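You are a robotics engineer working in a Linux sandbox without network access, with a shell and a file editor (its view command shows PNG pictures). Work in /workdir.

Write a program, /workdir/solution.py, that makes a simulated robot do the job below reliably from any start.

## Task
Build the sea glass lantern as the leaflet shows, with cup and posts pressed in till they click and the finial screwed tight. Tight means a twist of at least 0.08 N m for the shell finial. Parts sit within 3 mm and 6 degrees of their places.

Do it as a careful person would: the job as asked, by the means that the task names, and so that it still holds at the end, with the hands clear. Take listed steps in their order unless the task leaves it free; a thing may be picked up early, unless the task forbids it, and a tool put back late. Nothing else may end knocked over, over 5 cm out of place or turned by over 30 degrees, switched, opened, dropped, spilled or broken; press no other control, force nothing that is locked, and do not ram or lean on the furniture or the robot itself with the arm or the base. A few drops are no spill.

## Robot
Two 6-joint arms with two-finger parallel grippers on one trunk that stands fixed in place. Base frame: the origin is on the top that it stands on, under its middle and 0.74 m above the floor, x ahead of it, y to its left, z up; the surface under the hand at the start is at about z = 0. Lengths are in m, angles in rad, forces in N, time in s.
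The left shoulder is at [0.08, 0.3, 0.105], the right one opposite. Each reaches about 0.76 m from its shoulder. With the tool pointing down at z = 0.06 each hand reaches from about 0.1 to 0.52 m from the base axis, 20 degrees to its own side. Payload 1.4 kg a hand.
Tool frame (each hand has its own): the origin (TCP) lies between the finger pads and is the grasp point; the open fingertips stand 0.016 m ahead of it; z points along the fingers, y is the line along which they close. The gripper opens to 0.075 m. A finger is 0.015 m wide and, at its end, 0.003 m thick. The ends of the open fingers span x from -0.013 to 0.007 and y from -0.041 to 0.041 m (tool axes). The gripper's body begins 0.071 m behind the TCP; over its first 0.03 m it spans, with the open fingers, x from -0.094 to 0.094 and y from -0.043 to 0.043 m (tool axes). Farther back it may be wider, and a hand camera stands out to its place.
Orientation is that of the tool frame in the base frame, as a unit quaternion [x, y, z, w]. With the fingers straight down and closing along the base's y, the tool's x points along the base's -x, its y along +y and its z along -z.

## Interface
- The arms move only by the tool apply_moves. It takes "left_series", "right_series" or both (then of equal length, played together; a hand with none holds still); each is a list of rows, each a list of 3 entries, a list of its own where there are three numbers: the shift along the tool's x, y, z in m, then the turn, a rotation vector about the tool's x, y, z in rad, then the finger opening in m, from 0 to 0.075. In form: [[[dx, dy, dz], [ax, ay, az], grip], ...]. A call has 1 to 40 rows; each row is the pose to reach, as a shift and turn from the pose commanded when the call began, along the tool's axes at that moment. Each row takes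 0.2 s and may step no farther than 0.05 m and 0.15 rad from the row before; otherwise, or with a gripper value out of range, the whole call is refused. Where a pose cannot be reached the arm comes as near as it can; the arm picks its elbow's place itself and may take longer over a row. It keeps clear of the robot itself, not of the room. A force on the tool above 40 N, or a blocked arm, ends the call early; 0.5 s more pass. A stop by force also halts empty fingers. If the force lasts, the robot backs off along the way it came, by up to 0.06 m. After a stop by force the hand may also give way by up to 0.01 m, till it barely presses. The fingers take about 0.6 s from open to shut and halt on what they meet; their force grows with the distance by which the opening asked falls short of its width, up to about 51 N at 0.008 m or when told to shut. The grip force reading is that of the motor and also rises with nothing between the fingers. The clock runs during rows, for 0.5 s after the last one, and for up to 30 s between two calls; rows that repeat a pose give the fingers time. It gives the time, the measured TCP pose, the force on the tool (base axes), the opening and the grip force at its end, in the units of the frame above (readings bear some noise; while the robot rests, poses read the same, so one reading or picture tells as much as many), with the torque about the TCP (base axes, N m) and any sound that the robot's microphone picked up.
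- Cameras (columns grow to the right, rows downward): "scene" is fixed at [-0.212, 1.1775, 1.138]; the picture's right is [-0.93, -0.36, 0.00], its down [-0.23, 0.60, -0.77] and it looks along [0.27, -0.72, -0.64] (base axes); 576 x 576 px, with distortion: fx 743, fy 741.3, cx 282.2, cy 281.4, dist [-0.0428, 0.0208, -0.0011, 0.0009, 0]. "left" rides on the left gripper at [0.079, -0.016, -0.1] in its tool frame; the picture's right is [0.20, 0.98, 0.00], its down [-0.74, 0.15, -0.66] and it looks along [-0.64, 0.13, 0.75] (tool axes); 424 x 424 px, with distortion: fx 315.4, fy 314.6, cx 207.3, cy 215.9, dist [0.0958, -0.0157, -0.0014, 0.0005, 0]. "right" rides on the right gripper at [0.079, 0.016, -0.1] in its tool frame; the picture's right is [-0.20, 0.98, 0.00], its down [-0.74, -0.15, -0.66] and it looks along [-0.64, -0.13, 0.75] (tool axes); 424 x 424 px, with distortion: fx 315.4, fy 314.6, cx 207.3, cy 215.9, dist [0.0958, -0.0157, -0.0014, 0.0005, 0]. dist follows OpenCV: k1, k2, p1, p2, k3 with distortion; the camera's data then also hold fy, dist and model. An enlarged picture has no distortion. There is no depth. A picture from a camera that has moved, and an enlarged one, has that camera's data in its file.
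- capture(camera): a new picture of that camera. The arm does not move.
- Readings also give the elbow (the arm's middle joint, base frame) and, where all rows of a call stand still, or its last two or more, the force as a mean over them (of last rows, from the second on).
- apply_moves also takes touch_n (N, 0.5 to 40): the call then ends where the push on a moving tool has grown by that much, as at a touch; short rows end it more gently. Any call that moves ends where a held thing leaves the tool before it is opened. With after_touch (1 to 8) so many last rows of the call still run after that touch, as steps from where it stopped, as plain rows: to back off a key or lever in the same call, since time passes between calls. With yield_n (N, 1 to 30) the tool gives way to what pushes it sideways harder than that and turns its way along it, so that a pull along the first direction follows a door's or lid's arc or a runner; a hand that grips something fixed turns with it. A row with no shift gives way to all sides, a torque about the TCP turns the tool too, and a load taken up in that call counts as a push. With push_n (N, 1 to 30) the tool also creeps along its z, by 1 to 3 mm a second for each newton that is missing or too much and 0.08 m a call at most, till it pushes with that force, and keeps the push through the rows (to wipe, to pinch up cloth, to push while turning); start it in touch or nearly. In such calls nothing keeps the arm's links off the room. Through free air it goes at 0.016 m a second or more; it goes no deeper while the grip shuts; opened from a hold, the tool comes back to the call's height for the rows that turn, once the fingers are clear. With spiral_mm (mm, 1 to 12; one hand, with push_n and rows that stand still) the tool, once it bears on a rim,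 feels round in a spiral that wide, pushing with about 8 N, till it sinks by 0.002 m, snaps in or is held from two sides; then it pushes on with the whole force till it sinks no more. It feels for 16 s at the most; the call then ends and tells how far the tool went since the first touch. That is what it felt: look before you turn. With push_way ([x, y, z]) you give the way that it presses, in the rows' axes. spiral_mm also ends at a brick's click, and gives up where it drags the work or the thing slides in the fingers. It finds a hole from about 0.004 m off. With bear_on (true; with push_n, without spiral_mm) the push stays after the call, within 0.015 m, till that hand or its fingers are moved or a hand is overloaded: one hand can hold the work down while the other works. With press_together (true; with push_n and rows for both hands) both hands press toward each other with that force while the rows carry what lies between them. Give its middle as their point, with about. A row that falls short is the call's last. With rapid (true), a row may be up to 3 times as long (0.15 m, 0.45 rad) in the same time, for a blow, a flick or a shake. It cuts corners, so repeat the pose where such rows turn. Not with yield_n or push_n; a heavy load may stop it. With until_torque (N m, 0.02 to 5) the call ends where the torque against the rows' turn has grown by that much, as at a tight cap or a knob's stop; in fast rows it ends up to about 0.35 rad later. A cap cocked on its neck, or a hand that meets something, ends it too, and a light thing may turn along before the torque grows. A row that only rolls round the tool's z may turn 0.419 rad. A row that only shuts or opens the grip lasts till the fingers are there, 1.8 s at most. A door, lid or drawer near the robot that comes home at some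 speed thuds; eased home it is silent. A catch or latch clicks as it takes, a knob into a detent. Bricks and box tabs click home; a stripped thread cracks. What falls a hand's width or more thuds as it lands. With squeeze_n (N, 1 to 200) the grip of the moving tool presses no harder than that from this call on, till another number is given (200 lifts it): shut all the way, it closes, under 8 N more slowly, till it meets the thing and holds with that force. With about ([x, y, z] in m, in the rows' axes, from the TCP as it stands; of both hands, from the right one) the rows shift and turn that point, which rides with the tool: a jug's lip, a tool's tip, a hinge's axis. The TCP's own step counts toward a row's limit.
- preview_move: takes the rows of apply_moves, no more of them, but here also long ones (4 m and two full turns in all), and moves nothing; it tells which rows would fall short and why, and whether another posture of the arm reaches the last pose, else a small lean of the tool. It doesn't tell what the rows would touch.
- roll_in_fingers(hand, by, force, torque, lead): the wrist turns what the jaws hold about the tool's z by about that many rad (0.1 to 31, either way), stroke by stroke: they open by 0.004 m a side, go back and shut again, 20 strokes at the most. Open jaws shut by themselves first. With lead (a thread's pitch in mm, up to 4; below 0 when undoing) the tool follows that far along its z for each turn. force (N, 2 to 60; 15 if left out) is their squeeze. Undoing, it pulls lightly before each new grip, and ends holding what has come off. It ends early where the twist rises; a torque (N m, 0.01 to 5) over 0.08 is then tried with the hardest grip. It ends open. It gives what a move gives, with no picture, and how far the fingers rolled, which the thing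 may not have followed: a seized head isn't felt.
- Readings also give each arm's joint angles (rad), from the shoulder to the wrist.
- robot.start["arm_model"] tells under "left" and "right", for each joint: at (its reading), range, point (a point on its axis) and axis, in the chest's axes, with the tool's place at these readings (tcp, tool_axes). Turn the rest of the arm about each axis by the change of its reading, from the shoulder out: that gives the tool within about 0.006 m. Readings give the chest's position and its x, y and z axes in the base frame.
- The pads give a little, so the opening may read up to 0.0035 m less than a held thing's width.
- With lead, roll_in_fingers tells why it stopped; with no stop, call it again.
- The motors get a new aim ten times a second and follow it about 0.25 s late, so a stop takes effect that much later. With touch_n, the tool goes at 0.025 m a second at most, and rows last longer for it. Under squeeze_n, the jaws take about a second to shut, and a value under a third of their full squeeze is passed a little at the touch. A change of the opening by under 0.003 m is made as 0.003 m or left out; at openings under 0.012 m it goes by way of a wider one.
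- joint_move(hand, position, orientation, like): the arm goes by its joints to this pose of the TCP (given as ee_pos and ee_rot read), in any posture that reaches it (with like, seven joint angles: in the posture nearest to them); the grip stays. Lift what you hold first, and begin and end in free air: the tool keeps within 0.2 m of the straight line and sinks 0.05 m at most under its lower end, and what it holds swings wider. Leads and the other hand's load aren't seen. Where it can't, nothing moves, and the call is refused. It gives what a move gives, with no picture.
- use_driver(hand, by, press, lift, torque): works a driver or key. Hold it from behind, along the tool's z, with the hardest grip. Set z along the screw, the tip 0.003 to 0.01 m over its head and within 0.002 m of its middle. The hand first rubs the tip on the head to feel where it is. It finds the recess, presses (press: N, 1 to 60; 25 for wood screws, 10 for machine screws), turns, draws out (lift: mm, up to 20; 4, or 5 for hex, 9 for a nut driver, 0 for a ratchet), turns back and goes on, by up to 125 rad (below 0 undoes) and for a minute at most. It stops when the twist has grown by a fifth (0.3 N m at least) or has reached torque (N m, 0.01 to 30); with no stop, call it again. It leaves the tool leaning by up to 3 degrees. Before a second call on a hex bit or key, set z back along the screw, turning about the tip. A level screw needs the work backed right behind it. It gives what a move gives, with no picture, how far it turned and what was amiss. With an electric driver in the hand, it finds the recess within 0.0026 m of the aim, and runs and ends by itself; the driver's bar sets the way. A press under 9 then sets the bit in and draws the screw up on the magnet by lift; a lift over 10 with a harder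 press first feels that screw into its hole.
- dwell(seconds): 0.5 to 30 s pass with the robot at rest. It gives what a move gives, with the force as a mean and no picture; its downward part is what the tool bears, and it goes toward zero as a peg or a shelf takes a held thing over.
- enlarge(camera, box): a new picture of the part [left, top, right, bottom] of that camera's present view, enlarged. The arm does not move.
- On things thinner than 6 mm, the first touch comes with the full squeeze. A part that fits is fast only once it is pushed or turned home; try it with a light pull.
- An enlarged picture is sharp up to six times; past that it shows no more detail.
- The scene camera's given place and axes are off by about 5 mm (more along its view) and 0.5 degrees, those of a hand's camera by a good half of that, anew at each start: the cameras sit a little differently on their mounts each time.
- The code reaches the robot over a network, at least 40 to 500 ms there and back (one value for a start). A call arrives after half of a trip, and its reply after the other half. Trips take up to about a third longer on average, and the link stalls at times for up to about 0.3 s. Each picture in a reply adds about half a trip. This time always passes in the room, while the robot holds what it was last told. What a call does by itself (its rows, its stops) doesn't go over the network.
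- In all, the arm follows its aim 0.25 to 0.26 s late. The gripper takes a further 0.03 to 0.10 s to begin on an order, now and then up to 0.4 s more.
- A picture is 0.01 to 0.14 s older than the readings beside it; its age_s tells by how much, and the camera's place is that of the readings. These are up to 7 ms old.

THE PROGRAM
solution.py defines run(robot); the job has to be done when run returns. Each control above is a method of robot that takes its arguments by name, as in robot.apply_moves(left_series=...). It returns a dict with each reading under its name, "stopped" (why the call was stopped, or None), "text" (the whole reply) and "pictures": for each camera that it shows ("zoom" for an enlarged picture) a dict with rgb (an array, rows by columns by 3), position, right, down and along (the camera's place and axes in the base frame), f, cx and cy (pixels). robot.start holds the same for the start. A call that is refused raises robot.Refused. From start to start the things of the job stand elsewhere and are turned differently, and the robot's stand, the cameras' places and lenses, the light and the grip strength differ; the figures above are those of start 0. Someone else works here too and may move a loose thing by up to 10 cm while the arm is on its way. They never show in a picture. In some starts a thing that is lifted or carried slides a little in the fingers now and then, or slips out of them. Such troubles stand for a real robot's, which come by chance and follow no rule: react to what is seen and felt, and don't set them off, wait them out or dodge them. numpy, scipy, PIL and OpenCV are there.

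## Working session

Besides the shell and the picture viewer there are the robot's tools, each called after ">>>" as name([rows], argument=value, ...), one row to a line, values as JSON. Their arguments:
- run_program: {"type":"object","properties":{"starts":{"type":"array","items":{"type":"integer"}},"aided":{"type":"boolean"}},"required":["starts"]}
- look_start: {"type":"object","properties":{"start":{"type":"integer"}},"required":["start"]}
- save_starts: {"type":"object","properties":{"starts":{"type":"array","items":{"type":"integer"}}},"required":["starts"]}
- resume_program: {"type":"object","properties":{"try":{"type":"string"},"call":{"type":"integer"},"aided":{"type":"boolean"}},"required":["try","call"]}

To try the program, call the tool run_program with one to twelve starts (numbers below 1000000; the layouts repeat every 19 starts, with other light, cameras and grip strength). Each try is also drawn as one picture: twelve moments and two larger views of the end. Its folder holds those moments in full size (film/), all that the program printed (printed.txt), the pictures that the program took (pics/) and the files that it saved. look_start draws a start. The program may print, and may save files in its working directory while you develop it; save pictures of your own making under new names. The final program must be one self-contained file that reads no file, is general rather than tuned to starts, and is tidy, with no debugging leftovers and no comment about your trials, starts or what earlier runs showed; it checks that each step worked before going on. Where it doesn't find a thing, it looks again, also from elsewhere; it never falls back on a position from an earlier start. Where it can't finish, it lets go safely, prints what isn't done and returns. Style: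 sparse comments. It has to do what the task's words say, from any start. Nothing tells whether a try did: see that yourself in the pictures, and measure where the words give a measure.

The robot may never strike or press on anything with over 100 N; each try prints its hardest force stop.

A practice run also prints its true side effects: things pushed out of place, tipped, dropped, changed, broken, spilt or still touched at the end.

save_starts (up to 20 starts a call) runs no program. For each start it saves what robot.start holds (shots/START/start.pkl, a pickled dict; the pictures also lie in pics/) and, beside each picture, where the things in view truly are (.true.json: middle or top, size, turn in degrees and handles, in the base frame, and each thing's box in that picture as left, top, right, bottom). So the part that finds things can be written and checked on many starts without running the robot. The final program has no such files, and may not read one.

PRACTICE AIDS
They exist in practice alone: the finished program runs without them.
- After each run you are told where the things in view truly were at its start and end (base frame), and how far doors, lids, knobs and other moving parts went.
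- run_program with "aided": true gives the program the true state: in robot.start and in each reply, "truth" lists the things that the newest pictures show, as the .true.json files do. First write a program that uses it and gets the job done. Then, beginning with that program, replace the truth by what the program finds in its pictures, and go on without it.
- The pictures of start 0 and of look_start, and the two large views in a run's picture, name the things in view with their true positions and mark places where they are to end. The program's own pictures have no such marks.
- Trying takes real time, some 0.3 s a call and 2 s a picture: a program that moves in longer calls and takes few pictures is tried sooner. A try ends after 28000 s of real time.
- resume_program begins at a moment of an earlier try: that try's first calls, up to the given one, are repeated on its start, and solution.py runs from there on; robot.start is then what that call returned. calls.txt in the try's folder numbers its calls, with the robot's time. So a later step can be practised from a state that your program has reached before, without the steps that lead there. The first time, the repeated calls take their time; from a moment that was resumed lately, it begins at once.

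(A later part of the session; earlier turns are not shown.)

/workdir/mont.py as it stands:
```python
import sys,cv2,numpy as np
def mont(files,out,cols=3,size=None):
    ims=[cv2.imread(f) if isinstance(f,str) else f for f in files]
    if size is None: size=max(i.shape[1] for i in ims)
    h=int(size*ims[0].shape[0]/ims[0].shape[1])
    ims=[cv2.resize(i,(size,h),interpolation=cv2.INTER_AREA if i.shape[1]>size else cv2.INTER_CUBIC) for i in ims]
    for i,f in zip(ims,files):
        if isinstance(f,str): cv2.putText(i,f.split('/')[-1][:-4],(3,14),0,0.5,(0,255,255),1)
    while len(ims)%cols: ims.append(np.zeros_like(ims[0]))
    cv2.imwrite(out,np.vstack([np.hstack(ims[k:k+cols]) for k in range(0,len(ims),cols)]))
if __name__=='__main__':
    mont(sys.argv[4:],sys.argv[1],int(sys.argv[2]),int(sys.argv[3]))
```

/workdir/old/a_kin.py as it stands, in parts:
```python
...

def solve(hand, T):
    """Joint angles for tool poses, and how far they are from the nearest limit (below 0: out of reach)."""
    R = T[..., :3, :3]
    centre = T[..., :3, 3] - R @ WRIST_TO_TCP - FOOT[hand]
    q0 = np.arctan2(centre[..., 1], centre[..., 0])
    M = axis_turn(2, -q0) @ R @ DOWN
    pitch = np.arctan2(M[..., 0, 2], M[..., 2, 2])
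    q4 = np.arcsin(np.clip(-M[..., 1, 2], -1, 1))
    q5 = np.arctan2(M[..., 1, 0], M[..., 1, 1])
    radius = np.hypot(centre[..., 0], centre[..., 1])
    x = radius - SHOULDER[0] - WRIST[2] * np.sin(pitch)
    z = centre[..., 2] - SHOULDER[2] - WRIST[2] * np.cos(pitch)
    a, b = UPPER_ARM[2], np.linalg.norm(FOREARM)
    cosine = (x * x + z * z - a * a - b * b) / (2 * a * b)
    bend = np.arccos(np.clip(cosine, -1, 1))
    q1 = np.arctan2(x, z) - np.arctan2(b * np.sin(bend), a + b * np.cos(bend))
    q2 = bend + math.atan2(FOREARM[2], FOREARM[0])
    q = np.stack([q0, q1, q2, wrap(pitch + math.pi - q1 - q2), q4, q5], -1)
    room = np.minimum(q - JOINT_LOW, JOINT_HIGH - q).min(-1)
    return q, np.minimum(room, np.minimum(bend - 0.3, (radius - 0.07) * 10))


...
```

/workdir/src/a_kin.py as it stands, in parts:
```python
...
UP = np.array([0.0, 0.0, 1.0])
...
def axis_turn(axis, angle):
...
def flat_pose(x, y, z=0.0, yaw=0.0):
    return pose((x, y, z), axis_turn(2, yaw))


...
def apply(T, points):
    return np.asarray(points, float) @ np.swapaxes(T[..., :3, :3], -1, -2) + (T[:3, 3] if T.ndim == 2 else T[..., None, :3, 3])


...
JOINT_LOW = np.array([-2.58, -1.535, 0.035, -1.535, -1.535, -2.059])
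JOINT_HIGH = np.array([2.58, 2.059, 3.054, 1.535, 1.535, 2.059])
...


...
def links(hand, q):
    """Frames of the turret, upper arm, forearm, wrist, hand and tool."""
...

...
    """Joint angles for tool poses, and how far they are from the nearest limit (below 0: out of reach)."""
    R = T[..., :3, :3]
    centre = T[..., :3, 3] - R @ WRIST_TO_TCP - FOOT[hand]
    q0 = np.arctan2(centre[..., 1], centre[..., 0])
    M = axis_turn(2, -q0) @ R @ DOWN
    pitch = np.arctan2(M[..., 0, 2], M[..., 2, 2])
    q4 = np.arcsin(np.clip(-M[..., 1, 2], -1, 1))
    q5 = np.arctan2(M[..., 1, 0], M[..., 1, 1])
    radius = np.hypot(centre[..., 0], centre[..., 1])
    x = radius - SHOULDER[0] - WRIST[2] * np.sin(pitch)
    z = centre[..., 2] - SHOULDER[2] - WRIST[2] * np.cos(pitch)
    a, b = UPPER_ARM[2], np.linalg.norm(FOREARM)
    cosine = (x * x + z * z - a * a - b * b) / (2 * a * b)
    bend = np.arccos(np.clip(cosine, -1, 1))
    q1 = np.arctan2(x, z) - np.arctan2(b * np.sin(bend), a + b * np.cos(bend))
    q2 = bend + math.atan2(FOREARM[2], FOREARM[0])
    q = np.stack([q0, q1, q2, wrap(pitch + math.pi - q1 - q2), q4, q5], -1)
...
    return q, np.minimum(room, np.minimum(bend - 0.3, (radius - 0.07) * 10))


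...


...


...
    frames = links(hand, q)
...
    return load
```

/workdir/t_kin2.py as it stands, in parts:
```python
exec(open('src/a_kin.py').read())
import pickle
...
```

View /workdir/pics/v.png

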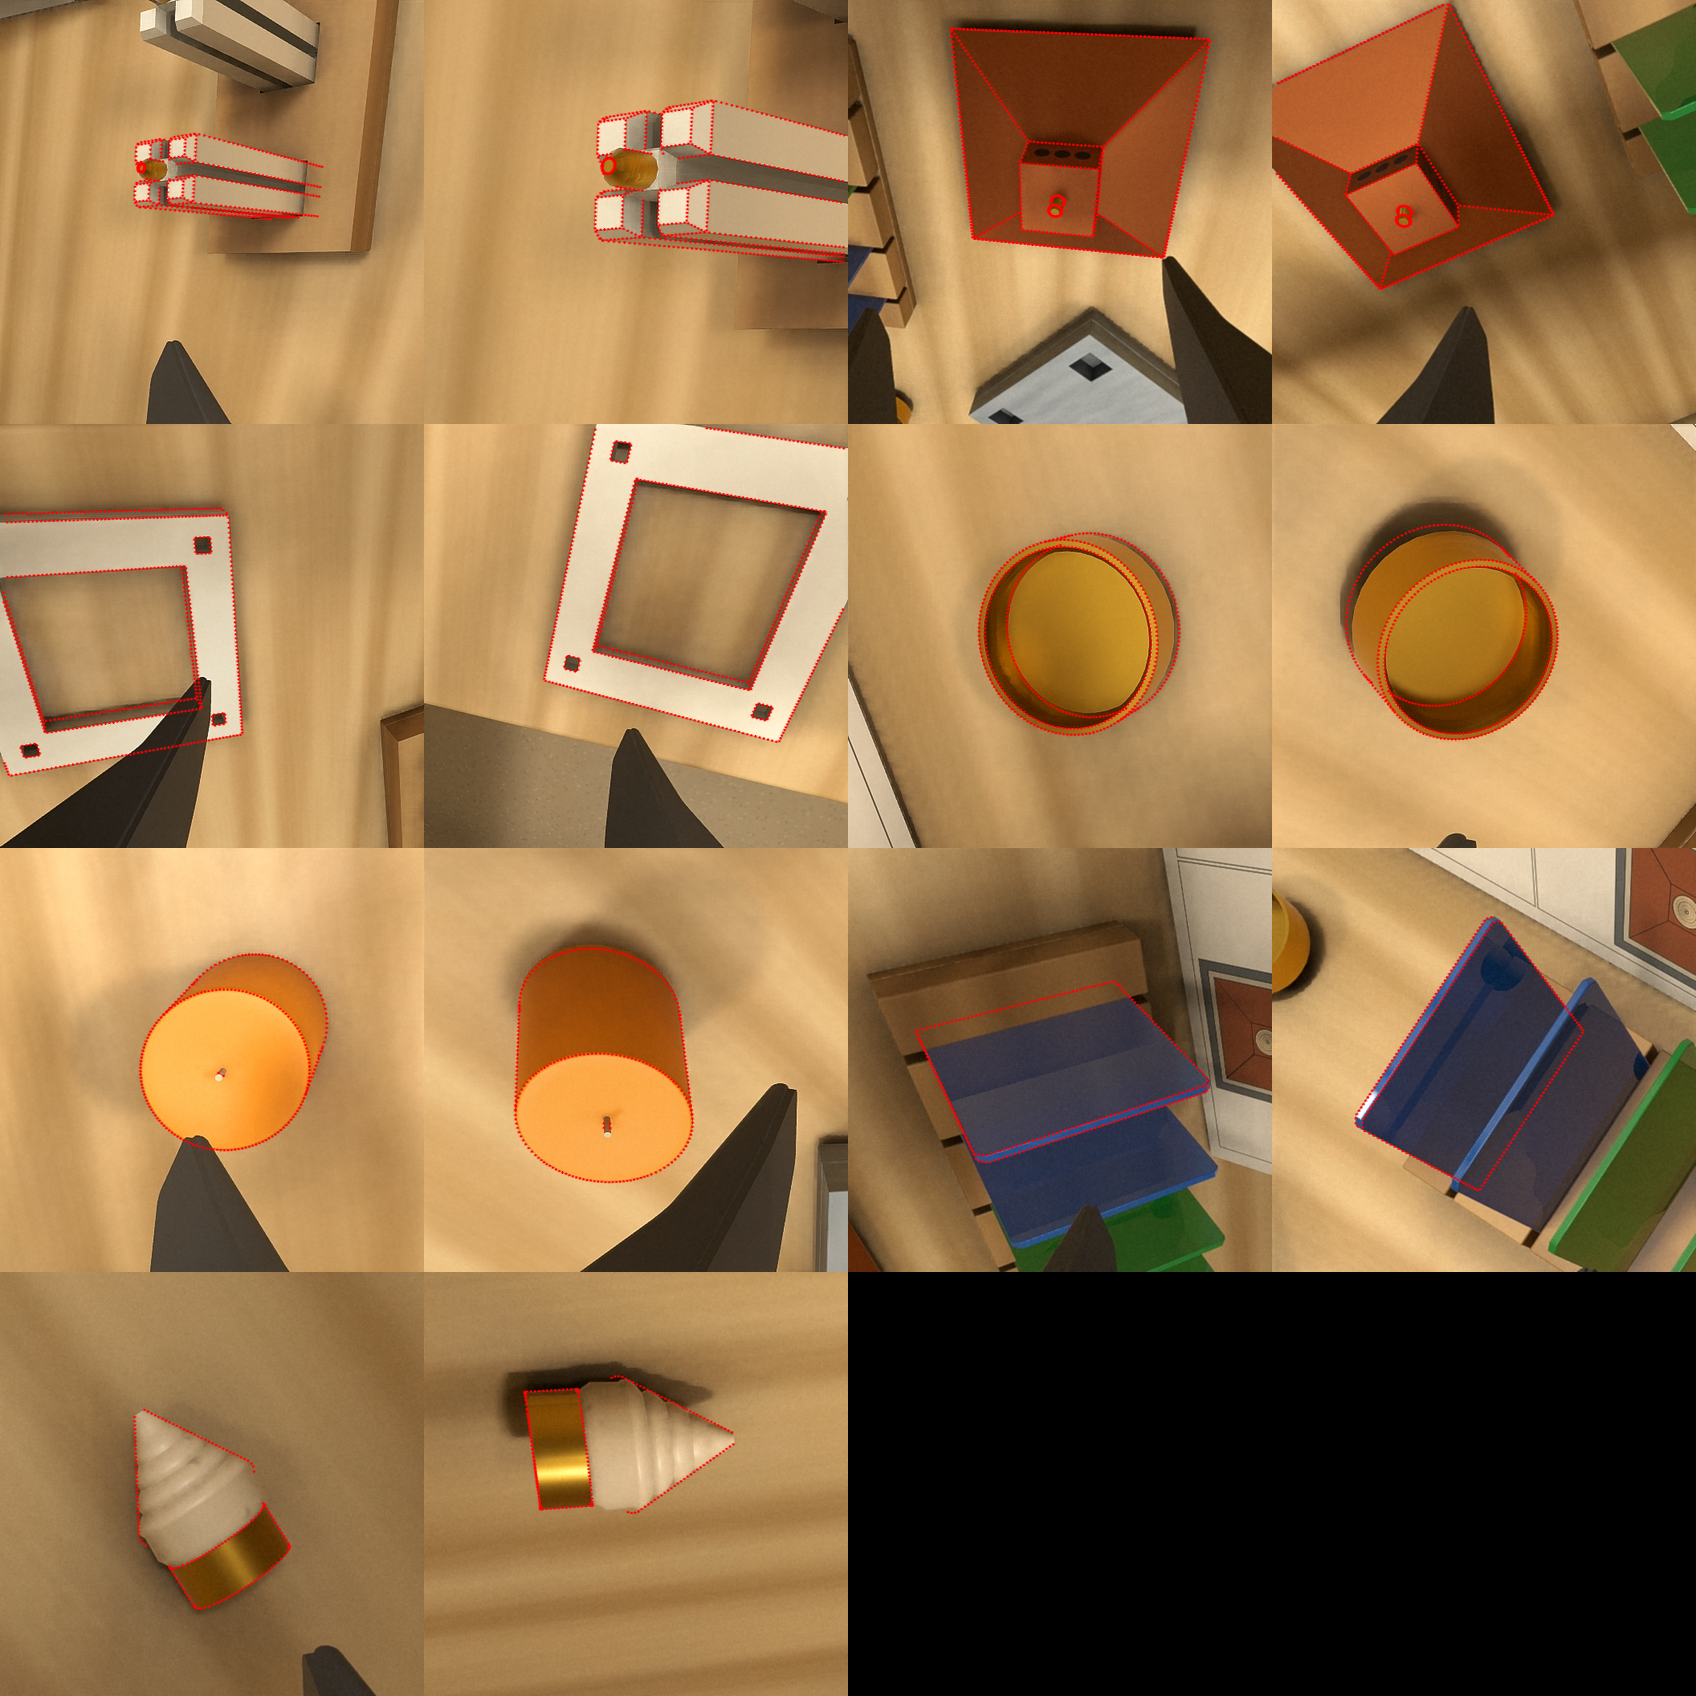

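```bash
cd /workdir && mkdir -p old && cp src/a_kin.py src/b_shape.py old/ && sed -i "s#/workdir/src/{f}#/workdir/old/{f}#" dev.py && python3 - <<'E'
s=open('src/a_kin.py').read()
s=s.replace('''def solve(hand, T):''','''def solve(hand, T, offsets=0.0):''')
s=s.replace("room = np.minimum(q - JOINT_LOW, JOINT_HIGH - q).min(-1)","room = np.minimum(q - offsets - JOINT_LOW, JOINT_HIGH + offsets - q).min(-1)")
i=s.index('def jacobian')
s=s[:i]+'''def joint_lines(frames):
    """A point on each joint's axis, and the axis."""
    which = ((0, 2), (1, 1), (2, 1), (3, 1), (4, 0), (4, 2))
    return (np.stack([frames[k][..., :3, 3] for k, _ in which], -2),
            np.stack([frames[k][..., :3, axis] for k, axis in which], -2))


def jacobian(hand, q, point):
    points, axes = joint_lines(links(hand, q))
    return np.c_[np.cross(axes, point - points), axes].T


def gravity_load(hand, q):
    """The torque that the arm's weight puts on each joint."""
    frames = links(hand, q)
    points, axes = joint_lines(frames)
    load = np.zeros(np.shape(q))
    for link, last_joint, mass, middle in LINK_MASSES:
        lever = apply(frames[link], [middle]) - points
        load[..., :last_joint + 1] += (np.cross(lever, -9.81 * mass * UP) * axes).sum(-1)[..., :last_joint + 1]
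    return load
'''
s=s.replace("JOINT_HIGH = np.array([2.58, 2.059, 3.054, 1.535, 1.535, 2.059])\n","""JOINT_HIGH = np.array([2.58, 2.059, 3.054, 1.535, 1.535, 2.059])
LINK_MASSES = ((1, 1, 1.2, (0, 0, 0.158)), (2, 2, 0.9, (0.122, 0, 0.03)), (3, 3, 0.45, (0.05, 0, -0.05)),
               (5, 5, 0.9, (-0.044, 0, -0.1)))
""")
open('src/a_kin.py','w').write(s)
E
cat > src/b_shape.py <<'E'


# ---------------------------------------------------------------- shapes

class Solid:
    """A convex solid, given by its corners."""

    def __init__(self, *corners):
        self.corners = np.vstack(corners).astype(float)
        planes = ConvexHull(self.corners).equations
        self.planes = planes[np.unique(planes.round(5) + 0.0, axis=0, return_index=True)[1]]
        self.middle = (self.corners.min(0) + self.corners.max(0)) / 2
        self.radius = np.linalg.norm(self.corners - self.middle, axis=1).max()

    def distance(self, points):
        return (points @ self.planes[:, :3].T + self.planes[:, 3]).max(-1)

    def hides(self, points, eye, grow):
        """Which of the points the solid hides from the eye."""
        near = passes_near(points, eye, self.middle, self.radius + 2 * abs(grow))
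        if near.any():
            height = points[near] @ self.planes[:, :3].T + self.planes[:, 3] - grow
            slope = (eye - points[near]) @ self.planes[:, :3].T
            at = -height / np.where(np.abs(slope) < 1e-12, 1e-12, slope)
            enter = np.where(slope <= -1e-12, at, 0).max(1)
            leave = np.where(slope > -1e-12, at, 1).min(1)
            near[near] = np.maximum(enter, 0) < np.minimum(leave, 1)
        return near


def passes_near(points, eye, middle, radius):
    rays = eye - points
    along = np.clip(((middle - points) * rays).sum(-1) / (rays * rays).sum(-1), 0, 1)
    return np.linalg.norm(points + along[..., None] * rays - middle, axis=-1) < radius


def box(x, y, z):
    return Solid(list(itertools.product(x, y, z)))


def rectangle(half_x, half_y, z, x=0.0, y=0.0):
    return np.array([(x + a * half_x, y + b * half_y, z) for a, b in ((1, 1), (-1, 1), (-1, -1), (1, -1))])


def square(half, z, x=0.0, y=0.0):
    return rectangle(half, half, z, x, y)


def circle(radius, z, n=16):
    a = np.arange(n) * 2 * math.pi / n
    return np.c_[radius * np.cos(a), radius * np.sin(a), np.full(n, z)]


def turned(profile, n=24):
    return Solid(*[circle(r, z, n) for r, z in profile])


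def walls(profile):
    return [a + b for a, b in zip(profile, profile[1:])]


def loop(points):
    return list(zip(points, np.roll(points, -1, 0)))


def cage(*levels):
    """The edges of a stack of polygons."""
    return [e for level in levels for e in loop(level)] + [e for a, b in zip(levels, levels[1:]) for e in zip(a, b)]


def quarters(*points):
    return [np.vstack(points) @ axis_turn(2, k * math.pi / 2).T for k in range(4)]


def along_edges(edges, lengths, gap):
    """Evenly spread points on edges, and the edge of each."""
    counts = np.clip(np.round(lengths / gap), 1, 60).astype(int)
    edge = np.repeat(np.arange(len(edges)), counts)
    share = (np.arange(len(edge)) - np.repeat(np.cumsum(counts) - counts, counts) + 0.5) / counts[edge]
    return edges[edge, 0] + (edges[edge, 1] - edges[edge, 0]) * share[:, None], edge


class Shape:
    """Solids that hide, a hull that collides, and the edges that show in a picture."""

    def __init__(self, solids, edges=(), rings=(), cones=(), hull=None, period=math.pi / 2):
        self.solids, self.hull, self.cones, self.period = list(solids), list(hull or solids), list(cones), period
        ring_edges = [e for r, z in rings for e in loop(circle(r * 1.001, z, 36 if r > 0.005 else 12))]
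        self.edges = np.array(list(edges) + ring_edges).reshape(-1, 2, 3)
        self.corners = np.vstack([s.corners for s in self.hull])
        self.middle = (self.corners.min(0) + self.corners.max(0)) / 2
        self.radius = np.linalg.norm(self.corners - self.middle, axis=1).max()
        self.skin = self.spread_over_hull(300)

    def spread_over_hull(self, count):
        faces = np.vstack([s.corners[ConvexHull(s.corners).simplices] for s in self.hull])
        area = np.linalg.norm(np.cross(faces[:, 1] - faces[:, 0], faces[:, 2] - faces[:, 0]), axis=1)
        random = np.random.default_rng(0)
        chosen = faces[random.choice(len(faces), count, p=area / area.sum())]
        return (chosen * random.dirichlet(np.ones(3), count)[..., None]).sum(1)

    def edges_from(self, eye):
        """The edges, with the outlines that the round walls have from this eye."""
        outlines = []
        for r0, z0, r1, z1 in self.cones:
            cosine = (r0 + (r1 - r0) * (eye[2] - z0) / (z1 - z0)) / max(math.hypot(*eye[:2]), 1e-6)
            if abs(cosine) < 1:
                for a in math.atan2(eye[1], eye[0]) + np.array([-1, 1]) * math.acos(cosine):
                    outlines.append([(r * math.cos(a), r * math.sin(a), z) for r, z in ((r0, z0), (r1, z1))])
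        return np.vstack([self.edges, np.reshape(outlines, (-1, 2, 3))])

    def hides(self, points, eye, grow=-0.0002):
        hidden = passes_near(points, eye, self.middle, self.radius + 2 * abs(grow))
        if hidden.any():
            hidden[hidden] = np.any([solid.hides(points[hidden], eye, grow) for solid in self.solids], 0)
        return hidden

    def distance(self, points):
        return np.min([s.distance(points) for s in self.hull], 0)


# ---------------------------------------------------------------- the kit

BASE_TOP = 0.024
PITCH = 0.048
SOCKET = 0.0105
SOCKET_FLOOR = 0.0105
POST_SHOULDER = 0.114
POST_LENGTH = 0.124
PANE_HALF = 0.0435
PANE_HEIGHT = 0.098
FRAME_HEIGHT = 0.012
ROOF_EAVE = 0.0095
ROOF_TOP = 0.0505
STUD_TIP = 0.0585
CUP_FLOOR = 0.0103
CUP_HEIGHT = 0.024


def base_shape():
    pin = [(0.00375, BASE_TOP), (0.00375, 0.03), (0.0025, 0.033)]
    solids = [box((-0.07, 0.07), (-0.07, 0.07), (0, SOCKET_FLOOR)), turned(pin, 12)]
    for strip in ((-0.07, -PITCH - SOCKET), (SOCKET - PITCH, PITCH - SOCKET), (PITCH + SOCKET, 0.07)):
        solids += [box(strip, (-0.07, 0.07), (0, BASE_TOP)), box((-0.07, 0.07), strip, (0, BASE_TOP))]
    edges = cage(square(0.07, 0), square(0.07, BASE_TOP))
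    for x, y, _ in square(PITCH, 0):
        edges += loop(square(SOCKET, BASE_TOP, x, y))
    return Shape(solids, edges, cones=walls(pin), hull=[box((-0.07, 0.07), (-0.07, 0.07), (0, BASE_TOP)), solids[1]])


def post_shape():
    pin = [(0.0029, 0.112), (0.0029, 0.121), (0.0012, POST_LENGTH)]
    middle = (0.00597, 0.00597)
    bars = quarters(square(0.00403, 0, *middle), square(0.00403, 0.11, *middle), square(0.00262, POST_SHOULDER, *middle))
    edges = []
    for bar in bars:
        edges += list(zip(bar[[0, 1, 3]], bar[[4, 5, 7]])) + cage(bar[4:8], bar[8:]) + [bar[[0, 1]], bar[[0, 3]]]
    solids = [box((-0.004, 0.004), (-0.004, 0.004), (0, 0.112)), turned(pin, 12)] + [Solid(bar) for bar in bars]
    return Shape(solids, edges, cones=walls(pin), hull=[Solid(square(0.01, 0), square(0.01, POST_SHOULDER)), solids[1]])


def pane_shape():
    half = [(PANE_HALF - 0.003, 0), (PANE_HALF, 0.003), (PANE_HALF, PANE_HEIGHT - 0.003), (PANE_HALF - 0.003, PANE_HEIGHT)]
    faces = [np.array([(x, y, z) for x, z in half + [(-x, z) for x, z in half[::-1]]]) for y in (-0.0015, 0.0015)]
    return Shape([Solid(*faces)], loop(faces[0]) + loop(faces[1]), period=math.pi)


def frame_shape():
    bars = quarters(list(itertools.product((0.0392, 0.061), (-0.061, 0.061), (0, FRAME_HEIGHT))))
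    edges = [e for half in (0.0392, 0.061) for e in cage(square(half, 0), square(half, FRAME_HEIGHT))]
    for x, y, _ in square(PITCH, 0):
        edges += loop(square(0.00365, FRAME_HEIGHT, x, y))
    return Shape([Solid(bar) for bar in bars], edges)


def roof_shape():
    levels = [square(0.055, ROOF_EAVE), square(0.017, 0.0307), square(0.017, ROOF_TOP)]
    stud = [(0.0029, ROOF_TOP), (0.0029, STUD_TIP)]
    solids = [Solid(*levels[:2]), Solid(*levels[1:]), turned(stud, 12), Solid(square(0.037, 0), square(0.038, ROOF_EAVE))]
    return Shape(solids, cage(*levels), rings=stud, cones=walls(stud))


def cup_shape():
    outer, inner = circle(0.0235, 0, 18), circle(0.0223, 0, 18)
    foot = turned([(0.015, 0), (0.015, 0.006)])
    solids = [foot, turned([(0.0235, 0.006), (0.0235, CUP_FLOOR)])]
    solids += [Solid([p + z * UP for p in (outer[k], outer[k - 1], inner[k], inner[k - 1]) for z in (0.006, CUP_HEIGHT)])
               for k in range(18)]
    wall = [(0.0235, 0.006), (0.0235, CUP_HEIGHT)]
    return Shape(solids, rings=wall + [(0.0219, CUP_HEIGHT), (0.0219, CUP_FLOOR), (0.015, 0)], cones=walls(wall),
                 hull=[foot, turned(wall)], period=0)


def candle_shape():
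    wall = [(0.02, 0), (0.02, 0.046)]
    return Shape([turned(wall, 36)], rings=wall, cones=walls(wall), period=0)


def finial_shape():
    collar = [(0.0125, 0), (0.0125, 0.011)]
    shell = [(0.0125, 0.011), (0.014, 0.013), (0.014, 0.021), (0.001, 0.044)]
    return Shape([turned(collar), turned(shell)], rings=collar, cones=walls(collar) + walls(shell[1:]), period=0)


def block_shape(half_x, half_y, height):
    levels = [rectangle(half_x, half_y, z) for z in (0, height)]
    return Shape([Solid(*levels)], cage(*levels), period=math.pi)


def leaflet_shape():
    sheet = np.array([(-0.0965, 0.21, 0), (-0.0965, -0.21, 0), (0.0965, -0.21, 0.265), (0.0965, 0.21, 0.265)])
    return Shape([Solid(sheet, rectangle(0.0965, 0.21, 0))], loop(sheet), period=2 * math.pi)


SHAPES = {'base': base_shape(), 'post': post_shape(), 'pane': pane_shape(), 'frame': frame_shape(), 'roof': roof_shape(),
          'cup': cup_shape(), 'candle': candle_shape(), 'finial': finial_shape(), 'leaflet': leaflet_shape(),
          'post block': block_shape(0.1, 0.03, 0.028), 'pane block': block_shape(0.085, 0.052, 0.026)}
RACKS = {'post block': ('post', [flat_pose(x, 0, 0.008) for x in (-0.075, -0.025, 0.025, 0.075)]),
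         'pane block': ('pane', [flat_pose(x, 0, 0.008, math.pi / 2) for x in (-0.06, -0.02, 0.02, 0.06)])}
E
python3 - <<'E'
import json,glob
seen=set()
for s in range(19):
  for f in glob.glob(f'/workdir/shots/{s}/pics/*.true.json'):
    j=json.load(open(f)); j=j if isinstance(j,list) else j['things']
    for t in j:
        if not any(k in t['name'] for k in('lantern','pane','post','frame','finial','candle')) and (s,t['name']) not in seen:
            seen.add((s,t['name']))
            if s<4 or 'leaf' in t['name']: print(s,t['name'],t['centre'],t['size'],t['yaw'],t.get('tilt'))
E
```

```text
(no output)
```

```bash
cd /workdir && python3 mont.py pics/v.png 5 300 $(for s in 0 1 2 3 4 5 6 7 8 9 10 11 12 13 14 15 16 17 18; do echo shots/$s/pics/000_scene.png; done)
```

```text
(no output)
```

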